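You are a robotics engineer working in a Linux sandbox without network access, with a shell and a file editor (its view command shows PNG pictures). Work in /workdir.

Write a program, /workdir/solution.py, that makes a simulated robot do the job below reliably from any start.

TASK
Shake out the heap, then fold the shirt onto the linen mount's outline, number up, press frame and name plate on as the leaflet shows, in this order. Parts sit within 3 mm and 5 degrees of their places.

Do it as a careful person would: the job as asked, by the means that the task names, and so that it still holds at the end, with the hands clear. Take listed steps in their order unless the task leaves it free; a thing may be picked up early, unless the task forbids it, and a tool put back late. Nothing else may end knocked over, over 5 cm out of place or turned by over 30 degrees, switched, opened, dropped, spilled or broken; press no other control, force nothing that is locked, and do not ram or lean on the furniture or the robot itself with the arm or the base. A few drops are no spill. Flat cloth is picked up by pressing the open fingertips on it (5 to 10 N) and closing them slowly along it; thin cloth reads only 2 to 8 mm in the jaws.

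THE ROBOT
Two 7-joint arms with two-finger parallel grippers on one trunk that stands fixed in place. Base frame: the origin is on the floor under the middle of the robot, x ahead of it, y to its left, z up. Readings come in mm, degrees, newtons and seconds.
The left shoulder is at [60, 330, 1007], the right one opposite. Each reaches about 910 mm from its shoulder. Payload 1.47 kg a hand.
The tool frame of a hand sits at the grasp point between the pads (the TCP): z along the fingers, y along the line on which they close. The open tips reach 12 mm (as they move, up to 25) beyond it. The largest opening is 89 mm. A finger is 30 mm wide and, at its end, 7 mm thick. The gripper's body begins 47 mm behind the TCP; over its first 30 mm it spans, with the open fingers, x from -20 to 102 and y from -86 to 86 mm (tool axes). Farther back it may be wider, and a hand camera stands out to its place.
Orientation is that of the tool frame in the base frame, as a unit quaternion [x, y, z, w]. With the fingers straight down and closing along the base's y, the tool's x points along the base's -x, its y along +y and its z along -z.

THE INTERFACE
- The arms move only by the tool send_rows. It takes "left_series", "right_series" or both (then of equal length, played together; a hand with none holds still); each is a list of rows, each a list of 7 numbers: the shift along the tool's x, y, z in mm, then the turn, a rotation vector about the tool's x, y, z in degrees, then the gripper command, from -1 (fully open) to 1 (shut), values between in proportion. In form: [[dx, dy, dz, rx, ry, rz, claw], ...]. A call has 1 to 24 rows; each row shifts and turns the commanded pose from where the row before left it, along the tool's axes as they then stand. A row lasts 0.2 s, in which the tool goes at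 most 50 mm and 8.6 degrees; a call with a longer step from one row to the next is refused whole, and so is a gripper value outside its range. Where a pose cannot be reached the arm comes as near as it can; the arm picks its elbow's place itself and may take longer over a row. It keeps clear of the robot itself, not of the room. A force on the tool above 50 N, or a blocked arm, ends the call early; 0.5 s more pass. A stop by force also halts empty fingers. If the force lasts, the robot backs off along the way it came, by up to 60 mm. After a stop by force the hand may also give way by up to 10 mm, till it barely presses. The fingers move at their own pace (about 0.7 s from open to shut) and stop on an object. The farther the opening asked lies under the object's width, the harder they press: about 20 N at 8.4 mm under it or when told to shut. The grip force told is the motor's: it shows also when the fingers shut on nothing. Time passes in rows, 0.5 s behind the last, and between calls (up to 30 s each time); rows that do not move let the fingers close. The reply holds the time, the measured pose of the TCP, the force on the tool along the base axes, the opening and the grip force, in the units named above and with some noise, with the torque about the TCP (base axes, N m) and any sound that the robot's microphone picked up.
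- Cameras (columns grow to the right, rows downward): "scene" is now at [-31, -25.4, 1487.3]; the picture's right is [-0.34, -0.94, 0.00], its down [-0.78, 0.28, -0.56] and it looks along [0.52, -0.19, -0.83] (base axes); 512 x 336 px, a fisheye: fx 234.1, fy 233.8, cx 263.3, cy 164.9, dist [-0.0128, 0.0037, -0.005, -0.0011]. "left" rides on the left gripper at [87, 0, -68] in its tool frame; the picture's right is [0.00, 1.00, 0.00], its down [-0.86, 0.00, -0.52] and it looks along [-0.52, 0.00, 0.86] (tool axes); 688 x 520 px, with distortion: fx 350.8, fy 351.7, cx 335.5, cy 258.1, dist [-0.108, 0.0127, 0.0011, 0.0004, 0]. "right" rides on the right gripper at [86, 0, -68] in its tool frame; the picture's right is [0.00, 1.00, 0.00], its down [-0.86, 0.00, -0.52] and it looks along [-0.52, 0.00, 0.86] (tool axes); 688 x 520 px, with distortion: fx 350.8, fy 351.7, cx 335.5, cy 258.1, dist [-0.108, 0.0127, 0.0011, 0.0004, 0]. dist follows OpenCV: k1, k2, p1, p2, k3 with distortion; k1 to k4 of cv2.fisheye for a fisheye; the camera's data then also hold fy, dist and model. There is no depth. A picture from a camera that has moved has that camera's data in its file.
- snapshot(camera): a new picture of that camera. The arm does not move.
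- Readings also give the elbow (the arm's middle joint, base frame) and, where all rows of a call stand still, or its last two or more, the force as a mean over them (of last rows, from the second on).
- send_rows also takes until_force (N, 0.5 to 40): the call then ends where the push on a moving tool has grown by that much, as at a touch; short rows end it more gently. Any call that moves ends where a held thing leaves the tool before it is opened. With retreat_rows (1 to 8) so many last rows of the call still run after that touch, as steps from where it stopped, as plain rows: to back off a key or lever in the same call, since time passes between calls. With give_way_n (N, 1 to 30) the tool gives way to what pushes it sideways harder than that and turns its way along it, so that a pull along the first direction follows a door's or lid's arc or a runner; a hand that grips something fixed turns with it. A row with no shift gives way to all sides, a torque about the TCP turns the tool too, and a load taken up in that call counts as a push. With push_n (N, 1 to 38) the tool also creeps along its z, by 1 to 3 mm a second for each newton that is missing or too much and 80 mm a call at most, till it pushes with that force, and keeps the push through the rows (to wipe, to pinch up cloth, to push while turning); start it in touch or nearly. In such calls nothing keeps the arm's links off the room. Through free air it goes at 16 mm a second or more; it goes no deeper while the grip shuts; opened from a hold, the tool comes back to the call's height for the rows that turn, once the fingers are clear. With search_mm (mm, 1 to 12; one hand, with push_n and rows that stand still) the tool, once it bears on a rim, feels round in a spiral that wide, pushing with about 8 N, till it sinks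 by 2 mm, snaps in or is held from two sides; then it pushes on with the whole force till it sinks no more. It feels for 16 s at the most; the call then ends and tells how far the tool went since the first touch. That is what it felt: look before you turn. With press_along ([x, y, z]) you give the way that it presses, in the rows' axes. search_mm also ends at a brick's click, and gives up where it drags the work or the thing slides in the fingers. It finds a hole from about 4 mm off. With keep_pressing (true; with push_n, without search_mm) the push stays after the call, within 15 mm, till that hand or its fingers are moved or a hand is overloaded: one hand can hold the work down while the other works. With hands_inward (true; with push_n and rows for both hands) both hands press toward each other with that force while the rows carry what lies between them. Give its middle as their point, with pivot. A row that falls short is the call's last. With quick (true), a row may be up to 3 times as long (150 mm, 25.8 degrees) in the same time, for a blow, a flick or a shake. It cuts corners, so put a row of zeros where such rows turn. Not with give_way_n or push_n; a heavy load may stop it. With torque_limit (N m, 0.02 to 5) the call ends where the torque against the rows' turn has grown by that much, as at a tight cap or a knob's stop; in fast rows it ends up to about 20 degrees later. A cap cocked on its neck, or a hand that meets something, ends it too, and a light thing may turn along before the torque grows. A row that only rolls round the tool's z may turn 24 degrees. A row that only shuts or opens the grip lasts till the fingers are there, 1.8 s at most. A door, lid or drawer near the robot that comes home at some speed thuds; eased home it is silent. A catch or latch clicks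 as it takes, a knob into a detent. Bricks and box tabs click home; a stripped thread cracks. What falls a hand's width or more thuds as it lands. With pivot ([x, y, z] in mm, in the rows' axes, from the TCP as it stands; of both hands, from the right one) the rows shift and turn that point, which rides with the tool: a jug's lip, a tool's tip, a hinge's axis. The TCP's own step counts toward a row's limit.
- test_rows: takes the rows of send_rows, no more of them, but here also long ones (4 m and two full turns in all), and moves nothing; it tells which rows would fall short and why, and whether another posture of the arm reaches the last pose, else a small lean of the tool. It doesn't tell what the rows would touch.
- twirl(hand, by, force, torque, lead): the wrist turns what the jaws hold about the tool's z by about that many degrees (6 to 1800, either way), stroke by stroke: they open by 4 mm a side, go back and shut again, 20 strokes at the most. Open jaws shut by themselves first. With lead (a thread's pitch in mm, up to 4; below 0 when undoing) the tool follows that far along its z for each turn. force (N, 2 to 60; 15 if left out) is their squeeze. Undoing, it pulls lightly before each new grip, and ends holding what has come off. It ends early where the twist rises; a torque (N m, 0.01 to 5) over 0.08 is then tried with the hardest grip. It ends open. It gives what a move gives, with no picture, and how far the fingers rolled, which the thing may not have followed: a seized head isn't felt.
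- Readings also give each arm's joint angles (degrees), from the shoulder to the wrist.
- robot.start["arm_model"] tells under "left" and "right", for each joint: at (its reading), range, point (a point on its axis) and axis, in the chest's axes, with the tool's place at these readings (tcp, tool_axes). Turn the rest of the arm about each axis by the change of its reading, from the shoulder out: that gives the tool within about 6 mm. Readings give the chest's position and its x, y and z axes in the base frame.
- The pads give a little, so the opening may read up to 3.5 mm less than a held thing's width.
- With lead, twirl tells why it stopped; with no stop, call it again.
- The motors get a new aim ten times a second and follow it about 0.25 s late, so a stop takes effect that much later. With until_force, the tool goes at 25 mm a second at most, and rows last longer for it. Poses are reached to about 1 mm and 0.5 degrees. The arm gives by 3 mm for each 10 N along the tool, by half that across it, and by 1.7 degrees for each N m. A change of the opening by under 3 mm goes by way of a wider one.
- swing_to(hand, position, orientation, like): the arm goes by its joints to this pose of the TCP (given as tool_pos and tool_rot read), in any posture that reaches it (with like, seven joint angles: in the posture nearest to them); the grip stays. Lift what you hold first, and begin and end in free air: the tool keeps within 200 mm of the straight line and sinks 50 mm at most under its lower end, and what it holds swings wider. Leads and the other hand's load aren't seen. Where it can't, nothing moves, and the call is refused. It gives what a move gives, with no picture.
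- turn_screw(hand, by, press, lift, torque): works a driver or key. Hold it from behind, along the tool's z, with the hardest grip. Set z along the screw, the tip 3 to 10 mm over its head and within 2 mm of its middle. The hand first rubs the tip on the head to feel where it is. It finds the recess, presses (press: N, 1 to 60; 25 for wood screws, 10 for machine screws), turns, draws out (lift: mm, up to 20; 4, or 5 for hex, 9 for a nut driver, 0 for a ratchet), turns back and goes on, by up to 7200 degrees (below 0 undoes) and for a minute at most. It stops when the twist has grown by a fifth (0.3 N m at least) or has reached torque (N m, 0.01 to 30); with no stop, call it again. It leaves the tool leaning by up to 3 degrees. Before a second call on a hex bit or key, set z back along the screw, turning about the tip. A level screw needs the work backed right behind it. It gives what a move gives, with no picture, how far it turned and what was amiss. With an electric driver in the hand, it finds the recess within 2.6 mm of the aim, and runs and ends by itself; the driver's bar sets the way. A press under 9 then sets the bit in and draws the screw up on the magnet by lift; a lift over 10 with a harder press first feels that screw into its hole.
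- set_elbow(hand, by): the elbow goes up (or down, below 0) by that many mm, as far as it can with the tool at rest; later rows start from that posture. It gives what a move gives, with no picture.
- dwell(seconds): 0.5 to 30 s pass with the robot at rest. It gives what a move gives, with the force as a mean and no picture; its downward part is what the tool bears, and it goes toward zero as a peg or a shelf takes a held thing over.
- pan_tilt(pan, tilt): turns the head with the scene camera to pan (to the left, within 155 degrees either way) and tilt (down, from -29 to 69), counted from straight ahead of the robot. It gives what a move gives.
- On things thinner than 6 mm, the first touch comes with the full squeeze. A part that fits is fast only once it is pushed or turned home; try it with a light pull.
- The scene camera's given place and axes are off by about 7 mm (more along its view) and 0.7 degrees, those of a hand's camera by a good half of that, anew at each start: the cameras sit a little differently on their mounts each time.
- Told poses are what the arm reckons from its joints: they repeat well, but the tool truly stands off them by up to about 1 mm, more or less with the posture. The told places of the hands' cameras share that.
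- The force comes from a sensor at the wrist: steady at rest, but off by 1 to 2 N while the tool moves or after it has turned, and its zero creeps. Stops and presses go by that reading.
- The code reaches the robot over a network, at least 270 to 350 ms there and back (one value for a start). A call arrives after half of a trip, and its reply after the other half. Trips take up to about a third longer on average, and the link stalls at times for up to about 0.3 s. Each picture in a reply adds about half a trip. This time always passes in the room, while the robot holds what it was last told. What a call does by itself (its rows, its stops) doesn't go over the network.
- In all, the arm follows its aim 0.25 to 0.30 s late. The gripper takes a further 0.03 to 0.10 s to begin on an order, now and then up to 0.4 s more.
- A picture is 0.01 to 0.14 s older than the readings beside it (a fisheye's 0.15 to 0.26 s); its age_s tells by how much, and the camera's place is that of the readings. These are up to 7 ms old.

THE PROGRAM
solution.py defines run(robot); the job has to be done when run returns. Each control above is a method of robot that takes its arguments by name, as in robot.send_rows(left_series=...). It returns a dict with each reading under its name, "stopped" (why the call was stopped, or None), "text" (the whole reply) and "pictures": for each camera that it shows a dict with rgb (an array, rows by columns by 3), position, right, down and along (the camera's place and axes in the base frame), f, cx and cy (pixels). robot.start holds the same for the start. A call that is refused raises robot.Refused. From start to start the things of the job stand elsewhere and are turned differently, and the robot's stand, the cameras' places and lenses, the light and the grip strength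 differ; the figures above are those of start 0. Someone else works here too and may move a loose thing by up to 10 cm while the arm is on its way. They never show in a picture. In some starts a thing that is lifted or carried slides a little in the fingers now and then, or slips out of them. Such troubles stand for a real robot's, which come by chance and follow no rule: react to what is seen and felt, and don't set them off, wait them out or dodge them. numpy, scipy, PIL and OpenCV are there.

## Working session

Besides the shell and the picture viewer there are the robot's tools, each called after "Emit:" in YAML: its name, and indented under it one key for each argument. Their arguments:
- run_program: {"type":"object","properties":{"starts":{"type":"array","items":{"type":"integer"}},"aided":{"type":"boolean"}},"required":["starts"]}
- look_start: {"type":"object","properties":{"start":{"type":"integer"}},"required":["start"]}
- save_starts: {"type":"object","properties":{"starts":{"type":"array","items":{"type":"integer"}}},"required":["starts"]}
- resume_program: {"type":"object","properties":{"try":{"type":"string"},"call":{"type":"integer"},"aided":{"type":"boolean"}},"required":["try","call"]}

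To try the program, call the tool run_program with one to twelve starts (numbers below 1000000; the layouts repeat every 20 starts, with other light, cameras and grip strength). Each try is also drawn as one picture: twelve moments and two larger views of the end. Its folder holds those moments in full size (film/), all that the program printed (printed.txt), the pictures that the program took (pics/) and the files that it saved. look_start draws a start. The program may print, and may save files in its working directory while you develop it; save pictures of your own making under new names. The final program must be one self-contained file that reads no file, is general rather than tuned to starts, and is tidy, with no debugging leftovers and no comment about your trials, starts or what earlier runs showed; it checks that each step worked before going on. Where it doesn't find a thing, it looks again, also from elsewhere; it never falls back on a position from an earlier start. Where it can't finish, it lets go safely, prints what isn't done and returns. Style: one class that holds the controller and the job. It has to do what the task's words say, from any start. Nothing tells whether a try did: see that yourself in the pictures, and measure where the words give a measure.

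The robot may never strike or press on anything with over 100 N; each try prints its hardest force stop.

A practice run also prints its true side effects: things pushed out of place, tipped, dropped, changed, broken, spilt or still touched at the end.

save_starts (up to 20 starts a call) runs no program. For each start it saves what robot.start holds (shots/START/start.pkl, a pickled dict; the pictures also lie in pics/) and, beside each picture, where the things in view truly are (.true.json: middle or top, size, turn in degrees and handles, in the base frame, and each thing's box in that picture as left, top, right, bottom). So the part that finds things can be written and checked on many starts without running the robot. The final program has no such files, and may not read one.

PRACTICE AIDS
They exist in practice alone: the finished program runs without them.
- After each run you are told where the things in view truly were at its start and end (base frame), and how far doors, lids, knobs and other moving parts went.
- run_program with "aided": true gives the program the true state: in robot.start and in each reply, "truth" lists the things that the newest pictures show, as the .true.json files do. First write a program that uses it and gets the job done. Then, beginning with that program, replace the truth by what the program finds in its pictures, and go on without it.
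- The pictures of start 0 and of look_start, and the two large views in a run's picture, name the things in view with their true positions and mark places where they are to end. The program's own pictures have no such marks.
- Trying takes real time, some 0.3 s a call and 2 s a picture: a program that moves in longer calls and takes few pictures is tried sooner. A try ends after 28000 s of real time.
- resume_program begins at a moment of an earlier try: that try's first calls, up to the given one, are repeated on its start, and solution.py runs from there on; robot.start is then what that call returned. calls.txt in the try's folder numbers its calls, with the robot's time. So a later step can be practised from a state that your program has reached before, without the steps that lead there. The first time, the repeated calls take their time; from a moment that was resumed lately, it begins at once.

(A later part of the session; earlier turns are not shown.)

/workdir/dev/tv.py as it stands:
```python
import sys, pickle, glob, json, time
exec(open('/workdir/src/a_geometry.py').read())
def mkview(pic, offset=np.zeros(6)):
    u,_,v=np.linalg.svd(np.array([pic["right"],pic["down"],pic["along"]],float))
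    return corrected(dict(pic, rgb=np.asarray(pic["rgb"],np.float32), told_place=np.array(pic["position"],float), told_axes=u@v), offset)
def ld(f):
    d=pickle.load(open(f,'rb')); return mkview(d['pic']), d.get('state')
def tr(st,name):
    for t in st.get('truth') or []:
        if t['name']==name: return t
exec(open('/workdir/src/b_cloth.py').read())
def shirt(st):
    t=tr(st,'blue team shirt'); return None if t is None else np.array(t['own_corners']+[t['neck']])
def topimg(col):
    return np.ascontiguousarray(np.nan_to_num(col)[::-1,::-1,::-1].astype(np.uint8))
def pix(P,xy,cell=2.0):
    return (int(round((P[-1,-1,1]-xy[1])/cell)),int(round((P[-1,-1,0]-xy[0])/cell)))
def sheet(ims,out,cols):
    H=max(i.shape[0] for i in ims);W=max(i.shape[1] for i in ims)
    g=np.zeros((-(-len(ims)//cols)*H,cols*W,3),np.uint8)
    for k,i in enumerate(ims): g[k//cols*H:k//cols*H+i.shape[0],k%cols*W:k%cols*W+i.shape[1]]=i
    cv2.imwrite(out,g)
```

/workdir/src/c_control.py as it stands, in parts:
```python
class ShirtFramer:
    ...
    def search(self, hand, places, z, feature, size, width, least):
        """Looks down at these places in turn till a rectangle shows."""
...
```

Emit:
run_program:
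  starts: [0,1,2,5,6,7,8,9,11,13,16,19]
  aided: true

```text
start 0: the program ran to its end; ended at 195 s after 77 calls; force stops 0; side effects: none; picture: runs/012_start0/film.png
truly, at the start (base frame, mm): blue team shirt middle [399.0, -93.0, 770.0], its own corners (two of the hem, then the upper outer ends) [[329.0, -101.0, 742.0], [383.0, -95.0, 741.0], [435.0, -195.0, 741.0], [339.0, -18.0, 741.0]], the middle of its top edge [484.0, -119.0, 744.0], 20% lying open; glazed box frame middle [412.0, -461.0, 787.0], turned -92.0 degrees; name plate middle [238.0, -453.0, 757.0], turned -92.0 degrees; linen mount middle [380.0, 249.0, 759.0], turned -90.0 degrees; mounting pad middle [380.0, 249.0, 749.0], turned -90.0 degrees; box frame board middle [381.0, -460.0, 748.0], turned -92.0 degrees
truly, at the end (base frame, mm): blue team shirt middle [355.0, 231.0, 785.0], its own corners (two of the hem, then the upper outer ends) [[427.0, 321.0, 782.0], [460.0, 203.0, 793.0], [393.0, 210.0, 793.0], [293.0, 180.0, 779.0]], the middle of its top edge [402.0, 162.0, 774.0], 28% lying open; glazed box frame middle [412.0, -461.0, 787.0], turned -92.0 degrees; name plate middle [238.0, -453.0, 757.0], turned -92.0 degrees; linen mount middle [380.0, 249.0, 759.0], turned -90.0 degrees; mounting pad middle [380.0, 249.0, 749.0], turned -90.0 degrees; box frame board middle [381.0, -460.0, 748.0], turned -92.0 degrees

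start 1: the program ran to its end; ended at 468 s after 156 calls; force stops 0; side effects: none; picture: runs/012_start1/film.png
truly, at the start (base frame, mm): blue team shirt middle [399.0, -93.0, 770.0], its own corners (two of the hem, then the upper outer ends) [[329.0, -101.0, 742.0], [383.0, -95.0, 741.0], [435.0, -195.0, 741.0], [339.0, -18.0, 741.0]], the middle of its top edge [484.0, -119.0, 744.0], 20% lying open; glazed box frame middle [415.0, -471.0, 787.0], turned -90.0 degrees; name plate middle [241.0, -470.0, 757.0], turned -90.0 degrees; linen mount middle [380.0, 249.0, 759.0], turned -90.0 degrees; mounting pad middle [380.0, 249.0, 749.0], turned -90.0 degrees
truly, at the end (base frame, mm): blue team shirt middle [332.0, 191.0, 780.0], its own corners (two of the hem, then the upper outer ends) [[464.0, 284.0, 792.0], [399.0, 236.0, 793.0], [297.0, 114.0, 778.0], [259.0, 144.0, 793.0]], the middle of its top edge [240.0, 66.0, 742.0], 31% lying open; glazed box frame middle [415.0, -471.0, 787.0], turned -91.0 degrees; name plate middle [240.0, -469.0, 757.0], turned -90.0 degrees; linen mount middle [380.0, 249.0, 759.0], turned -90.0 degrees; mounting pad middle [380.0, 249.0, 749.0], turned -90.0 degrees; box frame board middle [383.0, -471.0, 748.0], turned -90.0 degrees

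start 2: the program ran to its end; ended at 167 s after 61 calls; force stops 0; side effects: none; picture: runs/012_start2/film.png
truly, at the start (base frame, mm): blue team shirt middle [382.0, -118.0, 770.0], its own corners (two of the hem, then the upper outer ends) [[452.0, -111.0, 742.0], [397.0, -117.0, 741.0], [345.0, -17.0, 741.0], [441.0, -194.0, 741.0]], the middle of its top edge [296.0, -92.0, 744.0], 20% lying open; glazed box frame middle [424.0, -459.0, 787.0], turned -92.0 degrees; name plate middle [250.0, -451.0, 757.0], turned -92.0 degrees; linen mount middle [380.0, 249.0, 759.0], turned -90.0 degrees; mounting pad middle [380.0, 249.0, 749.0], turned -90.0 degrees
truly, at the end (base frame, mm): blue team shirt middle [503.0, -86.0, 744.0], its own corners (two of the hem, then the upper outer ends) [[679.0, 55.0, 771.0], [670.0, -243.0, 757.0], [379.0, -309.0, 748.0], [379.0, 54.0, 743.0]], the middle of its top edge [310.0, -76.0, 743.0], 87% lying open; glazed box frame middle [424.0, -459.0, 787.0], turned -92.0 degrees; name plate middle [250.0, -451.0, 757.0], turned -92.0 degrees; shirt leaflet middle [901.0, -99.0, 873.0], turned -92.0 degrees; box frame board middle [392.0, -457.0, 748.0], turned -92.0 degrees
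CRASH

start 5: the program ran to its end; ended at 448 s after 161 calls; force stops 5, the hardest at 50 N; side effects: none; picture: runs/012_start5/film.png
truly, at the start (base frame, mm): blue team shirt middle [399.0, -193.0, 770.0], its own corners (two of the hem, then the upper outer ends) [[329.0, -201.0, 742.0], [383.0, -195.0, 741.0], [435.0, -295.0, 741.0], [339.0, -118.0, 741.0]], the middle of its top edge [484.0, -219.0, 744.0], 20% lying open; glazed box frame middle [414.0, -541.0, 787.0], turned -80.0 degrees; name plate middle [243.0, -570.0, 757.0], turned -80.0 degrees; linen mount middle [380.0, 149.0, 759.0], turned -90.0 degrees; mounting pad middle [380.0, 149.0, 749.0], turned -90.0 degrees
truly, at the end (base frame, mm): blue team shirt middle [485.0, -171.0, 746.0], its own corners (two of the hem, then the upper outer ends) [[707.0, -14.0, 743.0], [681.0, -294.0, 764.0], [422.0, -346.0, 741.0], [406.0, -48.0, 743.0]], the middle of its top edge [288.0, -177.0, 744.0], 81% lying open; glazed box frame middle [415.0, -541.0, 787.0], turned -80.0 degrees; name plate middle [243.0, -570.0, 757.0], turned -80.0 degrees; box frame board middle [384.0, -546.0, 748.0], turned -80.0 degrees; linen mount middle [380.0, 150.0, 759.0], turned -90.0 degrees; mounting pad middle [380.0, 151.0, 749.0], turned -90.0 degrees

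start 6: the program ran to its end; ended at 422 s after 139 calls; force stops 0; side effects: none; picture: runs/012_start6/film.png
truly, at the start (base frame, mm): blue team shirt middle [381.0, -219.0, 770.0], its own corners (two of the hem, then the upper outer ends) [[451.0, -211.0, 742.0], [397.0, -217.0, 741.0], [345.0, -117.0, 741.0], [441.0, -294.0, 741.0]], the middle of its top edge [296.0, -192.0, 744.0], 20% lying open; glazed box frame middle [406.0, -532.0, 787.0], turned -92.0 degrees; name plate middle [232.0, -525.0, 757.0], turned -92.0 degrees; linen mount middle [380.0, 149.0, 759.0], turned -90.0 degrees; mounting pad middle [380.0, 149.0, 749.0], turned -90.0 degrees
truly, at the end (base frame, mm): blue team shirt middle [487.0, -176.0, 746.0], its own corners (two of the hem, then the upper outer ends) [[704.0, -14.0, 758.0], [707.0, -317.0, 755.0], [352.0, -374.0, 747.0], [374.0, 2.0, 750.0]], the middle of its top edge [285.0, -183.0, 743.0], 87% lying open; glazed box frame middle [406.0, -532.0, 787.0], turned -92.0 degrees; name plate middle [232.0, -525.0, 757.0], turned -92.0 degrees; shirt leaflet middle [893.0, -196.0, 873.0], turned -92.0 degrees; box frame board middle [375.0, -530.0, 748.0], turned -92.0 degrees
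CRASH

start 7: the program ran to its end; ended at 633 s after 211 calls; force stops 0; side effects: shirt tee is still touched; picture: runs/012_start7/film.png
truly, at the start (base frame, mm): blue team shirt middle [398.0, -193.0, 770.0], its own corners (two of the hem, then the upper outer ends) [[329.0, -201.0, 742.0], [383.0, -195.0, 741.0], [435.0, -295.0, 741.0], [339.0, -118.0, 741.0]], the middle of its top edge [484.0, -220.0, 744.0], 20% lying open; glazed box frame middle [416.0, -560.0, 787.0], turned -92.0 degrees; name plate middle [242.0, -554.0, 757.0], turned -92.0 degrees; linen mount middle [380.0, 149.0, 759.0], turned -90.0 degrees; mounting pad middle [380.0, 149.0, 749.0], turned -90.0 degrees; box frame board middle [385.0, -559.0, 748.0], turned -92.0 degrees
truly, at the end (base frame, mm): blue team shirt middle [430.0, -24.0, 1107.0], its own corners (two of the hem, then the upper outer ends) [[426.0, 19.0, 874.0], [440.0, 46.0, 941.0], [473.0, -39.0, 1206.0], [419.0, -68.0, 1005.0]], the middle of its top edge [420.0, -70.0, 1270.0], 9% lying open; glazed box frame middle [416.0, -560.0, 787.0], turned -92.0 degrees; name plate middle [242.0, -554.0, 757.0], turned -92.0 degrees; linen mount middle [380.0, 149.0, 759.0], turned -90.0 degrees; mounting pad middle [380.0, 149.0, 749.0], turned -90.0 degrees

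start 8: the program ran to its end; ended at 256 s after 81 calls; force stops 0; side effects: none; picture: runs/012_start8/film.png
truly, at the start (base frame, mm): blue team shirt middle [382.0, -118.0, 770.0], its own corners (two of the hem, then the upper outer ends) [[452.0, -111.0, 742.0], [397.0, -117.0, 741.0], [345.0, -17.0, 741.0], [441.0, -194.0, 741.0]], the middle of its top edge [296.0, -92.0, 744.0], 20% lying open; glazed box frame middle [411.0, -479.0, 787.0], turned -93.0 degrees; name plate middle [237.0, -471.0, 757.0], turned -93.0 degrees; linen mount middle [380.0, 249.0, 759.0], turned -90.0 degrees; mounting pad middle [380.0, 249.0, 749.0], turned -90.0 degrees
truly, at the end (base frame, mm): blue team shirt middle [492.0, -103.0, 745.0], its own corners (two of the hem, then the upper outer ends) [[714.0, 29.0, 759.0], [693.0, -244.0, 761.0], [366.0, -286.0, 745.0], [413.0, 102.0, 746.0]], the middle of its top edge [297.0, -97.0, 743.0], 91% lying open; glazed box frame middle [411.0, -479.0, 787.0], turned -93.0 degrees; name plate middle [237.0, -471.0, 757.0], turned -93.0 degrees; box frame board middle [380.0, -477.0, 748.0], turned -93.0 degrees; shirt leaflet middle [901.0, -96.0, 873.0], turned -90.0 degrees
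CRASH

start 9: the program ran to its end; ended at 258 s after 93 calls; force stops 0; side effects: none; picture: runs/012_start9/film.png
truly, at the start (base frame, mm): blue team shirt middle [382.0, -118.0, 770.0], its own corners (two of the hem, then the upper outer ends) [[452.0, -111.0, 742.0], [397.0, -117.0, 741.0], [345.0, -17.0, 741.0], [441.0, -194.0, 741.0]], the middle of its top edge [296.0, -92.0, 744.0], 20% lying open; glazed box frame middle [420.0, -423.0, 787.0], turned -82.0 degrees; name plate middle [248.0, -446.0, 757.0], turned -82.0 degrees; linen mount middle [380.0, 249.0, 759.0], turned -90.0 degrees; mounting pad middle [380.0, 249.0, 749.0], turned -90.0 degrees
truly, at the end (base frame, mm): blue team shirt middle [342.0, 196.0, 778.0], its own corners (two of the hem, then the upper outer ends) [[474.0, 286.0, 780.0], [451.0, 223.0, 781.0], [331.0, 123.0, 776.0], [230.0, 141.0, 777.0]], the middle of its top edge [291.0, 65.0, 742.0], 37% lying open; glazed box frame middle [420.0, -423.0, 787.0], turned -82.0 degrees; name plate middle [248.0, -446.0, 757.0], turned -82.0 degrees; linen mount middle [380.0, 249.0, 759.0], turned -90.0 degrees; mounting pad middle [380.0, 249.0, 749.0], turned -90.0 degrees; box frame board middle [390.0, -427.0, 748.0], turned -82.0 degrees

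start 11: the program ran to its end; ended at 193 s after 67 calls; force stops 0; side effects: none; picture: runs/012_start11/film.png
truly, at the start (base frame, mm): blue team shirt middle [382.0, -118.0, 770.0], its own corners (two of the hem, then the upper outer ends) [[452.0, -111.0, 742.0], [397.0, -117.0, 741.0], [345.0, -17.0, 741.0], [441.0, -194.0, 741.0]], the middle of its top edge [296.0, -92.0, 744.0], 20% lying open; glazed box frame middle [407.0, -440.0, 787.0], turned -97.0 degrees; name plate middle [234.0, -419.0, 757.0], turned -97.0 degrees; linen mount middle [380.0, 249.0, 759.0], turned -90.0 degrees; mounting pad middle [380.0, 249.0, 749.0], turned -90.0 degrees
truly, at the end (base frame, mm): blue team shirt middle [484.0, -65.0, 744.0], its own corners (two of the hem, then the upper outer ends) [[703.0, 93.0, 749.0], [712.0, -209.0, 757.0], [370.0, -298.0, 747.0], [342.0, 86.0, 745.0]], the middle of its top edge [286.0, -66.0, 742.0], 94% lying open; glazed box frame middle [407.0, -440.0, 787.0], turned -97.0 degrees; name plate middle [234.0, -419.0, 757.0], turned -97.0 degrees; shirt leaflet middle [884.0, -98.0, 873.0], turned -84.0 degrees; box frame board middle [376.0, -436.0, 748.0], turned -97.0 degrees
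CRASH

start 13: the program ran to its end; ended at 475 s after 160 calls; force stops 0; side effects: none; picture: runs/012_start13/film.png
truly, at the start (base frame, mm): blue team shirt middle [399.0, -193.0, 770.0], its own corners (two of the hem, then the upper outer ends) [[329.0, -201.0, 742.0], [383.0, -195.0, 741.0], [435.0, -295.0, 741.0], [339.0, -118.0, 741.0]], the middle of its top edge [484.0, -219.0, 744.0], 20% lying open; glazed box frame middle [414.0, -506.0, 787.0], turned -85.0 degrees; name plate middle [240.0, -520.0, 757.0], turned -85.0 degrees; box frame board middle [383.0, -508.0, 748.0], turned -85.0 degrees; linen mount middle [380.0, 149.0, 759.0], turned -90.0 degrees; mounting pad middle [380.0, 149.0, 749.0], turned -90.0 degrees
truly, at the end (base frame, mm): blue team shirt middle [484.0, 52.0, 777.0], its own corners (two of the hem, then the upper outer ends) [[354.0, -22.0, 744.0], [569.0, 11.0, 742.0], [580.0, 179.0, 741.0], [350.0, 44.0, 774.0]], the middle of its top edge [503.0, 54.0, 768.0], 24% lying open; glazed box frame middle [414.0, -506.0, 787.0], turned -85.0 degrees; name plate middle [240.0, -520.0, 757.0], turned -85.0 degrees; box frame board middle [383.0, -508.0, 748.0], turned -85.0 degrees; linen mount middle [380.0, 149.0, 759.0], turned -90.0 degrees; mounting pad middle [380.0, 149.0, 749.0], turned -90.0 degrees

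start 16: the program ran to its end; ended at 37 s after 19 calls; force stops 0; side effects: none; picture: runs/012_start16/film.png
truly, at the start (base frame, mm): blue team shirt middle [381.0, -18.0, 770.0], its own corners (two of the hem, then the upper outer ends) [[451.0, -11.0, 742.0], [397.0, -17.0, 741.0], [345.0, 83.0, 741.0], [441.0, -94.0, 741.0]], the middle of its top edge [296.0, 8.0, 744.0], 20% lying open; glazed box frame middle [421.0, -324.0, 787.0], turned -97.0 degrees; name plate middle [248.0, -303.0, 757.0], turned -97.0 degrees; box frame board middle [390.0, -321.0, 748.0], turned -97.0 degrees; linen mount middle [380.0, 349.0, 759.0], turned -90.0 degrees; mounting pad middle [380.0, 349.0, 749.0], turned -90.0 degrees; shirt leaflet middle [889.0, -31.0, 873.0], turned -91.0 degrees
truly, at the end (base frame, mm): blue team shirt middle [381.0, -18.0, 770.0], its own corners (two of the hem, then the upper outer ends) [[451.0, -11.0, 742.0], [397.0, -17.0, 741.0], [345.0, 83.0, 741.0], [441.0, -94.0, 741.0]], the middle of its top edge [296.0, 8.0, 744.0], 20% lying open; glazed box frame middle [421.0, -324.0, 787.0], turned -97.0 degrees; name plate middle [248.0, -303.0, 757.0], turned -97.0 degrees; linen mount middle [380.0, 349.0, 759.0], turned -90.0 degrees; mounting pad middle [380.0, 349.0, 749.0], turned -90.0 degrees; box frame board middle [390.0, -321.0, 748.0], turned -97.0 degrees
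CRASH

start 19: the program ran to its end; ended at 179 s after 61 calls; force stops 1, the hardest at 50 N; side effects: shirt frame is still touched; picture: runs/012_start19/film.png
truly, at the start (base frame, mm): blue team shirt middle [382.0, -218.0, 770.0], its own corners (two of the hem, then the upper outer ends) [[452.0, -211.0, 742.0], [397.0, -217.0, 741.0], [345.0, -117.0, 741.0], [441.0, -294.0, 741.0]], the middle of its top edge [296.0, -192.0, 744.0], 20% lying open; glazed box frame middle [407.0, -532.0, 787.0], turned -96.0 degrees; name plate middle [234.0, -513.0, 757.0], turned -96.0 degrees; linen mount middle [380.0, 149.0, 759.0], turned -90.0 degrees; mounting pad middle [380.0, 149.0, 749.0], turned -90.0 degrees
truly, at the end (base frame, mm): blue team shirt middle [491.0, -172.0, 745.0], its own corners (two of the hem, then the upper outer ends) [[679.0, -21.0, 761.0], [692.0, -317.0, 768.0], [374.0, -375.0, 746.0], [366.0, -28.0, 744.0]], the middle of its top edge [295.0, -167.0, 743.0], 88% lying open; glazed box frame middle [415.0, -505.0, 787.0], turned -96.0 degrees; name plate middle [233.0, -513.0, 757.0], turned -96.0 degrees; box frame board middle [376.0, -528.0, 748.0], turned -96.0 degrees; linen mount middle [379.0, 149.0, 759.0], turned -90.0 degrees; mounting pad middle [378.0, 149.0, 749.0], turned -90.0 degrees
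CRASH
```

```bash
cd /workdir; for s in 2 6 8 11 16 19; do echo == $s; tail -12 runs/012_start$s/log.txt | cut -c1-260; done; for s in 0 1 2 5 6 7 8 9 11 13 19; do echo -n "$s: "; grep "^  > \|^ > \| ! " runs/012_start$s/log.txt | grep -v "see_shirt\|flat_pose\|search\|calibrate" | sed 's/(.*//; s/ *> //' | tr '\n' ' '; grep -o "real=[0-9]*" runs/012_start$s/log.txt | tail -1; done
```

```text
== 2
    try: r = f(*a, **kw)
             ~^^^^^^^^^^
  File "solution.py", line 593, in let_go
    self.move(self.resting(HANDS), 90)
    ~~~~~~~~~^^^^^^^^^^^^^^^^^^^^^^^^^
  File "solution.py", line 401, in move
    return self.play(**options)
           ~~~~~~~~~^^^^^^^^^^^
  File "solution.py", line 396, in play
    raise Mishap(stopped or "a place was out of reach")
<run_path>.Mishap: a place was out of reach

== 6
    try: r = f(*a, **kw)
             ~^^^^^^^^^^
  File "solution.py", line 593, in let_go
    self.move(self.resting(HANDS), 90)
    ~~~~~~~~~^^^^^^^^^^^^^^^^^^^^^^^^^
  File "solution.py", line 401, in move
    return self.play(**options)
           ~~~~~~~~~^^^^^^^^^^^
  File "solution.py", line 396, in play
    raise Mishap(stopped or "a place was out of reach")
<run_path>.Mishap: a place was out of reach

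== 8
    try: r = f(*a, **kw)
             ~^^^^^^^^^^
  File "solution.py", line 593, in let_go
    self.move(self.resting(HANDS), 90)
    ~~~~~~~~~^^^^^^^^^^^^^^^^^^^^^^^^^
  File "solution.py", line 401, in move
    return self.play(**options)
           ~~~~~~~~~^^^^^^^^^^^
  File "solution.py", line 396, in play
    raise Mishap(stopped or "a place was out of reach")
<run_path>.Mishap: a place was out of reach

== 11
    try: r = f(*a, **kw)
             ~^^^^^^^^^^
  File "solution.py", line 593, in let_go
    self.move(self.resting(HANDS), 90)
    ~~~~~~~~~^^^^^^^^^^^^^^^^^^^^^^^^^
  File "solution.py", line 401, in move
    return self.play(**options)
           ~~~~~~~~~^^^^^^^^^^^
  File "solution.py", line 396, in play
    raise Mishap(stopped or "a place was out of reach")
<run_path>.Mishap: a place was out of reach

== 16
    views = [self.look_down(hand, pose, rise + height, heading * SIDE[hand])
             ~~~~~~~~~~~~~~^^^^^^^^^^^^^^^^^^^^^^^^^^^^^^^^^^^^^^^^^^^^^^^^^
  File "solution.py", line 464, in look_down
    self.move({hand: pose}, rows=2)
    ~~~~~~~~~^^^^^^^^^^^^^^^^^^^^^^
  File "solution.py", line 401, in move
    return self.play(**options)
           ~~~~~~~~~^^^^^^^^^^^
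  File "solution.py", line 396, in play
    raise Mishap(stopped or "a place was out of reach")
<run_path>.Mishap: stopped in row 5 (right hand): the arm was blocked (forearm on something outside); the commanded pose is now the measured one

== 19
    try: r = f(*a, **kw)
             ~^^^^^^^^^^
  File "solution.py", line 593, in let_go
    self.move(self.resting(HANDS), 90)
    ~~~~~~~~~^^^^^^^^^^^^^^^^^^^^^^^^^
  File "solution.py", line 401, in move
    return self.play(**options)
           ~~~~~~~~~^^^^^^^^^^^
  File "solution.py", line 396, in play
    raise Mishap(stopped or "a place was out of reach")
<run_path>.Mishap: stopped in row 5 (right hand): the held thing left the tool; the commanded pose is now the measured one

0: unfold_arms survey shake_out untangle stretch_and_lay hang_by_hem lay_face_down fold fold_side fold_side fold_hem turn_onto_mount real=2204
1: unfold_arms survey shake_out untangle stretch_and_lay pinch_far_corners stretch_and_lay hang_by_hem lay_face_down fold fold_side     ! pinch: the fingers closed on nothing    ! fold_side: the fingers closed on nothing   ! fold: the fingers closed on nothing let_go shake_out untangle stretch_and_lay pinch_far_corners      ! pinch: the fingers closed on nothing     ! pinch_pair: the fingers closed on nothing    ! pinch_far_corners: the fingers closed on nothing   ! shake_out: the fingers closed on nothing let_go shake_out untangle stretch_and_lay pinch_far_corners stretch_and_lay hang_by_hem lay_face_down fold fold_side fold_side fold_hem turn_onto_mount real=3565
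2: unfold_arms survey shake_out untangle stretch_and_lay pinch_far_corners stretch_and_lay hang_by_hem swap_hands hang_by_hem lay_face_down fold fold_side     ! pinch: a place was out of reach    ! fold_side: a place was out of reach   ! fold: a place was out of reach let_go   ! let_go: a place was out of reach  ! run: a place was out of reach real=1521
5: unfold_arms survey shake_out untangle stretch_and_lay pinch_far_corners stretch_and_lay hang_by_hem swap_hands hang_by_hem lay_face_down fold fold_side fold_side     ! pinch: the fingers closed on nothing    ! fold_side: the fingers closed on nothing   ! fold: the fingers closed on nothing let_go shake_out untangle stretch_and_lay pinch_far_corners stretch_and_lay hang_by_hem lay_face_down fold fold_side     ! pinch: stopped in row 9     ! fold_side: stopped in row 9    ! fold: stopped in row 9  let_go shake_out fold fold_side     ! pinch: stopped in row 9     ! fold_side: stopped in row 9    ! fold: stopped in row 9  let_go shake_out fold fold_side     ! pinch: stopped in row 9     ! fold_side: stopped in row 9    ! fold: stopped in row 9  let_go shake_out fold fold_side     ! pinch: stopped in row 9     ! fold_side: stopped in row 9    ! fold: stopped in row 9  let_go shake_out fold fold_side     ! pinch: stopped in row 9     ! fold_side: stopped in row 9    ! fold: stopped in row 9  let_go real=3350
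6: unfold_arms survey shake_out untangle stretch_and_lay pinch_far_corners stretch_and_lay hang_by_hem swap_hands hang_by_hem lay_face_down fold fold_side fold_side     ! pinch: the fingers closed on nothing    ! fold_side: the fingers closed on nothing   ! fold: the fingers closed on nothing let_go shake_out untangle stretch_and_lay pinch_far_corners stretch_and_lay pinch_far_corners untangle stretch_and_lay pinch_far_corners stretch_and_lay hang_by_hem lay_face_down fold fold_side     ! pinch: a place was out of reach    ! fold_side: a place was out of reach   ! fold: a place was out of reach let_go   ! let_go: a place was out of reach  ! run: a place was out of reach real=3219
7: unfold_arms survey shake_out untangle stretch_and_lay pinch_far_corners untangle stretch_and_lay pinch_far_corners stretch_and_lay hang_by_hem swap_hands    ! swap_hands: a place was out of reach   ! shake_out: a place was out of reach let_go shake_out untangle stretch_and_lay pinch_far_corners stretch_and_lay hang_by_hem lay_face_down fold fold_side     ! pinch: the fingers closed on nothing    ! fold_side: the fingers closed on nothing   ! fold: the fingers closed on nothing let_go shake_out untangle stretch_and_lay pinch_far_corners stretch_and_lay pinch_far_corners stretch_and_lay untangle stretch_and_lay pinch_far_corners stretch_and_lay hang_by_hem lay_face_down fold fold_side     ! pinch: the fingers closed on nothing    ! fold_side: the fingers closed on nothing   ! fold: the fingers closed on nothing let_go shake_out untangle real=4510
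8: unfold_arms survey shake_out untangle stretch_and_lay pinch_far_corners stretch_and_lay hang_by_hem swap_hands hang_by_hem lay_face_down fold fold_side     ! fold_over: a place was out of reach    ! fold_side: a place was out of reach   ! fold: a place was out of reach let_go   ! let_go: a place was out of reach  ! run: a place was out of reach real=2473
9: unfold_arms survey shake_out untangle stretch_and_lay pinch_far_corners stretch_and_lay hang_by_hem swap_hands hang_by_hem lay_face_down fold fold_side fold_side fold_hem turn_onto_mount real=2475
11: unfold_arms survey shake_out untangle stretch_and_lay pinch_far_corners stretch_and_lay hang_by_hem swap_hands hang_by_hem lay_face_down fold fold_side     ! pinch: a place was out of reach    ! fold_side: a place was out of reach   ! fold: a place was out of reach let_go   ! let_go: a place was out of reach  ! run: a place was out of reach real=1825
13: unfold_arms survey shake_out untangle stretch_and_lay hang_by_hem swap_hands hang_by_hem lay_face_down fold fold_side fold_side     ! pinch: the fingers closed on nothing    ! fold_side: the fingers closed on nothing   ! fold: the fingers closed on nothing let_go shake_out untangle stretch_and_lay pinch_far_corners stretch_and_lay pinch_far_corners stretch_and_lay hang_by_hem swap_hands    ! swap_hands: a place was out of reach   ! shake_out: a place was out of reach let_go shake_out untangle     ! dangle: stopped in row 6     ! untangle: stopped in row 6    ! shake_out: stopped in row 6  let_go shake_out untangle     ! dangle: stopped in row 7     ! untangle: stopped in row 7    ! shake_out: stopped in row 7  let_go shake_out untangle     ! dangle: stopped in row 6     ! untangle: stopped in row 6    ! shake_out: stopped in row 6  let_go shake_out untangle     ! dangle: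 stopped in row 9     ! untangle: stopped in row 9    ! shake_out: stopped in row 9  let_go real=3422
19: unfold_arms survey shake_out untangle stretch_and_lay pinch_far_corners stretch_and_lay hang_by_hem swap_hands hang_by_hem lay_face_down fold fold_side     ! pinch: stopped in row 9     ! fold_side: stopped in row 9    ! fold: stopped in row 9  let_go   ! let_go: stopped in row 5   ! run: stopped in row 5  real=1726
```

```bash
cd /workdir; cat > /tmp/l.py <<'E'
import re,sys,glob
for s in [0,1,2,5,6,7,8,9,11,13,19]:
    last=None; prev=False
    for l in open(f'runs/012_start{s}/log.txt'):
        m=re.search(r'pic (p\d+_\S+)',l)
        if m: 
            last=m.group(1)
            if prev and 'shake_out' in last: print(f'runs/012_start{s}/{last}.pkl'); prev=False
        if '> lay_face_down' in l: prev=True
E
python3 dev/sheet.py /tmp/a.png 6 2 $(python3 /tmp/l.py); grep -h variant runs/012_start{0,1,2,5,6,7,8,9,11,13,19}/log.txt; grep -h "< flat_pose" runs/012_start*/log.txt
```

```text
variant True None 50 20 50.0
variant False None 75 20 50.0
variant True 0.0 110 28 66.0
variant False 0.0 50 28 66.0
variant True None 75 28 66.0
variant False None 110 28 66.0
variant True 0.0 50 20 50.0
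variant False 0.0 75 20 50.0
variant True None 110 20 50.0
variant False None 50 20 50.0
variant False 0.0 110 28 66.0
  < flat_pose = [689.2, -99.6, 183.1]
  < flat_pose = [712.8, -109.8, 180.4]
  < flat_pose = [716.3, -108.7, 180.9]
  < flat_pose = [711.6, -59.1, 181.7]
  < flat_pose = [714.7, -166.7, 178.8]
  < flat_pose = [695.1, -175.3, 179.0]
  < flat_pose = [696.8, -92.7, 177.8]
  < flat_pose = [715.7, -156.6, 180.4]
  < flat_pose = [702.9, -158.6, 183.5]
  < flat_pose = [702.6, -158.8, 183.4]
  < flat_pose = [702.4, -158.7, 183.4]
  < flat_pose = [702.7, -159.3, 183.3]
  < flat_pose = [702.6, -158.8, 183.4]
  < flat_pose = [718.3, -167.4, 181.9]
  < flat_pose = [715.7, -168.9, 181.3]
  < flat_pose = [699.4, -208.2, 182.9]
  < flat_pose = [710.4, -199.7, 180.9]
  < flat_pose = [712.8, -107.8, 177.9]
  < flat_pose = [711.6, -55.6, 179.3]
```

View /tmp/a.png

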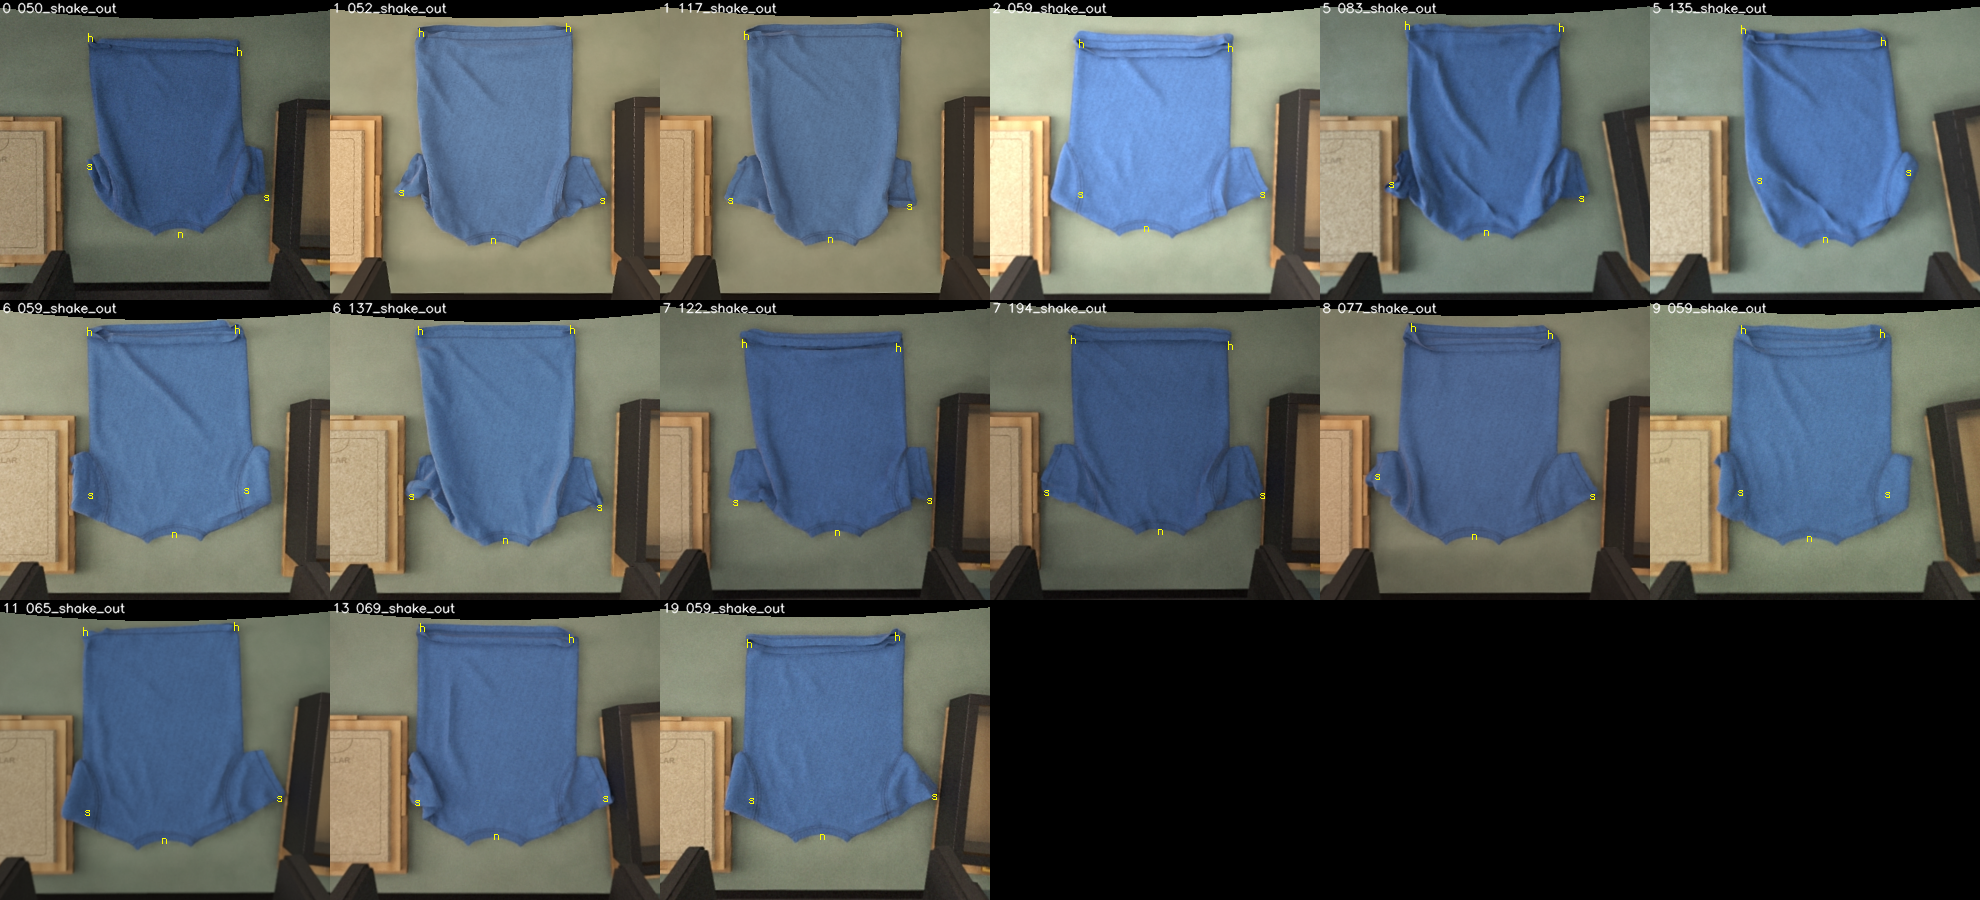

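```bash
cd /workdir; python3 dev/sheet.py /tmp/a.png 6 2 $(for s in 0 1 9 5 6 13; do ls runs/012_start$s/p*.pkl | grep "_fold_"; done); for s in 2 8 19 5; do echo == $s; grep -B12 -m1 "! " runs/012_start$s/log.txt | cut -c1-330; done
```

```text
== 2
      pic p059_shake_out_r [[679, 55, 771], [670, -243, 757], [379, -309, 748], [379, 54, 743], [310, -76, 743]] {'top_z': 771.0, 'lies_open': 0.87}
  < see_shirt = Cloth(A=1326,print=0)
  > flat_pose(Cloth(A=1326,print=0)) 
  < flat_pose = [696.8, -92.7, 177.8]
 < shake_out = (Cloth(A=1326,print=0),[696.8, -92.7, 177.8])
 > fold(Cloth(A=1326,print=0),[696.8, -92.7, 177.8]) 
  > fold_side(Cloth(A=1326,print=0),[696.8, -92.7, 177.8],-1) 
   > pinch({left:[388.0, -302.4],right:[661.5, -235.6]},{right:0.0}) 
      #60 send_rows 12 {quick:True} t=164.7 real=1519
         l [390, -230, 909] h82 l5 e[1.4, 70.2, 137.4] F[-0.2, -0.2, 0.1] g40.0/0 q[33, 41, 38, 77, -24, 66, 155] el[232, 181, 1200]
         r [661, -236, 880] h0 l0 e[-0.6, -0.6, 109.2] F[-0.5, 1.1, 0.5] g39.5/0 q[3, 31, 8, 89, -5, 60, 12] el[256, -313, 1230]
         TEXT left hand out of reach, approached as far as the arm can: row 8 (row 8: the arm would meet the other arm; short by 76.0 mm and 1.0 degrees)
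    ! pinch: a place was out of reach
== 8
   > pinch({left:[383.7, -319.3],right:[677.5, -248.8]},{right:0.0}) 
      #78 send_rows 12 {quick:True} t=239.5 real=2346
         l [383, -315, 770] h82 l8 e[-1.4, 1.5, -2.3] F[0.1, 0.1, -0.1] g40.0/0 q[42, 69, 43, 55, -40, 62, 160] el[251, 112, 1076]
         r [678, -250, 771] h0 l0 e[0.6, -1.2, 0.9] F[-0.2, 0.2, 0.1] g40.0/0 q[17, 44, -12, 88, 11, 49, 1] el[292, -271, 1184]
      #79 send_rows 7 {push_n:6} t=252.2 real=2446
         l [386, -318, 768] h82 l8 e[2.3, -1.9, -3.8] F[1.9, 1.2, 5.6] g4.0/21 q[42, 69, 42, 55, -40, 61, 159] el[250, 111, 1074]
         r [679, -247, 768] h0 l0 e[1.8, 2.0, -2.3] F[-1.0, 1.2, 6.7] g4.0/10 q[17, 44, -12, 87, 11, 49, 1] el[294, -270, 1180]
   > fold_over({left:[393.6, -56.2],right:[681.3, -148.4]}) 
      #80 send_rows 12 {} t=254.0 real=2461
         l [386, -261, 830] h82 l8 e[-8.5, -208.0, 53.6] F[-0.1, -0.3, -0.3] g4.0/21 q[30, 54, 45, 76, -36, 59, 160] el[264, 167, 1149]
         r [678, -219, 800] h0 l0 e[-3.5, -70.4, 23.7] F[-0.2, 0.0, 0.0] g4.0/10 q[20, 42, -12, 86, 10, 54, 4] el[284, -262, 1190]
         TEXT left hand out of reach, approached as far as the arm can: row 4 (row 4: the arm would meet the other arm; short by 29.0 mm and 0.0 degrees)
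    ! fold_over: a place was out of reach
== 19
      pic p059_shake_out_r [[679, -21, 761], [692, -317, 768], [374, -394, 748], [366, -28, 744], [295, -167, 743]] {'top_z': 773.0, 'lies_open': 0.89}
  < see_shirt = Cloth(A=1320,print=0)
  > flat_pose(Cloth(A=1320,print=0)) 
  < flat_pose = [695.1, -175.3, 179.0]
 < shake_out = (Cloth(A=1320,print=0),[695.1, -175.3, 179.0])
 > fold(Cloth(A=1320,print=0),[695.1, -175.3, 179.0]) 
  > fold_side(Cloth(A=1320,print=0),[695.1, -175.3, 179.0],-1) 
   > pinch({right:[384.7, -380.4]},{right:0.0}) 
      #60 send_rows 9 {quick:True} t=172.1 real=1713
         l [400, 314, 1120] h90 l0 e[0.0, 0.4, -0.2] F[-0.1, 0.3, -0.1] g45.2/0 q[-41, -32, 30, 116, 15, 92, 76] el[-9, 235, 1280]
         r [389, -382, 804] h0 l0 e[4.0, -1.6, 33.0] F[-2.2, 1.8, 4.5] g52.0/1 q[29, -10, -40, 156, -12, 31, 0] el[69, -363, 1303]
         TEXT stops so far: 1, the hardest at 50 N | stopped in row 9 (right hand): the force on the tool passed its limit at 50 N (the readings are from after the stop); the commanded pose is now the measured one
    ! pinch: stopped in row 9 (right hand): the force on the tool passed its limit at 50 N (the readings are from after the stop); the commanded pose is now the measured one
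== 5
      #96 send_rows 10 {} t=273.4 real=2614
         l [395, -147, 774] h-0 l0 e[1.9, 3.9, -2.4] F[-1.3, 3.3, 3.4] g3.5/20 q[19, 46, 44, 98, -39, 52, 79] el[272, 218, 1183]
      pic p097_held_s [[728, -74, 759], [667, -182, 755], [368, -160, 756], [400, -148, 760], [301, -161, 742]] {'top_z': 783.0, 'lies_open': 0.55}
   > pinch({left:[684.8, -19.8]},{left:0.0}) 
      #98 send_rows 14 {quick:True} t=277.5 real=2639
         l [683, -14, 766] h0 l-5 e[0.1, 6.2, -5.5] F[-1.6, 2.1, 0.6] g40.0/0 q[12, 66, 36, 56, -40, 64, 46] el[333, 242, 1086]
      #99 send_rows 7 {push_n:6} t=280.7 real=2650
         l [684, -20, 765] h0 l-5 e[1.9, -0.2, -6.6] F[-3.9, 3.4, 6.6] g0.0/23 q[13, 67, 36, 54, -39, 64, 45] el[333, 236, 1080]
      #100 send_rows 5 {} t=283.5 real=2658
         l [682, -20, 768] h0 l-5 e[-1.1, 0.3, -3.7] F[-1.9, 1.7, 0.7] g65.1/0 q[12, 66, 35, 57, -39, 63, 46] el[332, 240, 1087]
      #101 send_rows 7 {push_n:6} t=286.5 real=2674
         l [683, -21, 767] h0 l-5 e[-0.0, -1.6, -4.5] F[-1.7, 0.2, 4.8] g0.0/22 q[12, 66, 35, 56, -39, 63, 46] el[332, 239, 1085]
    ! pinch: the fingers closed on nothing
```

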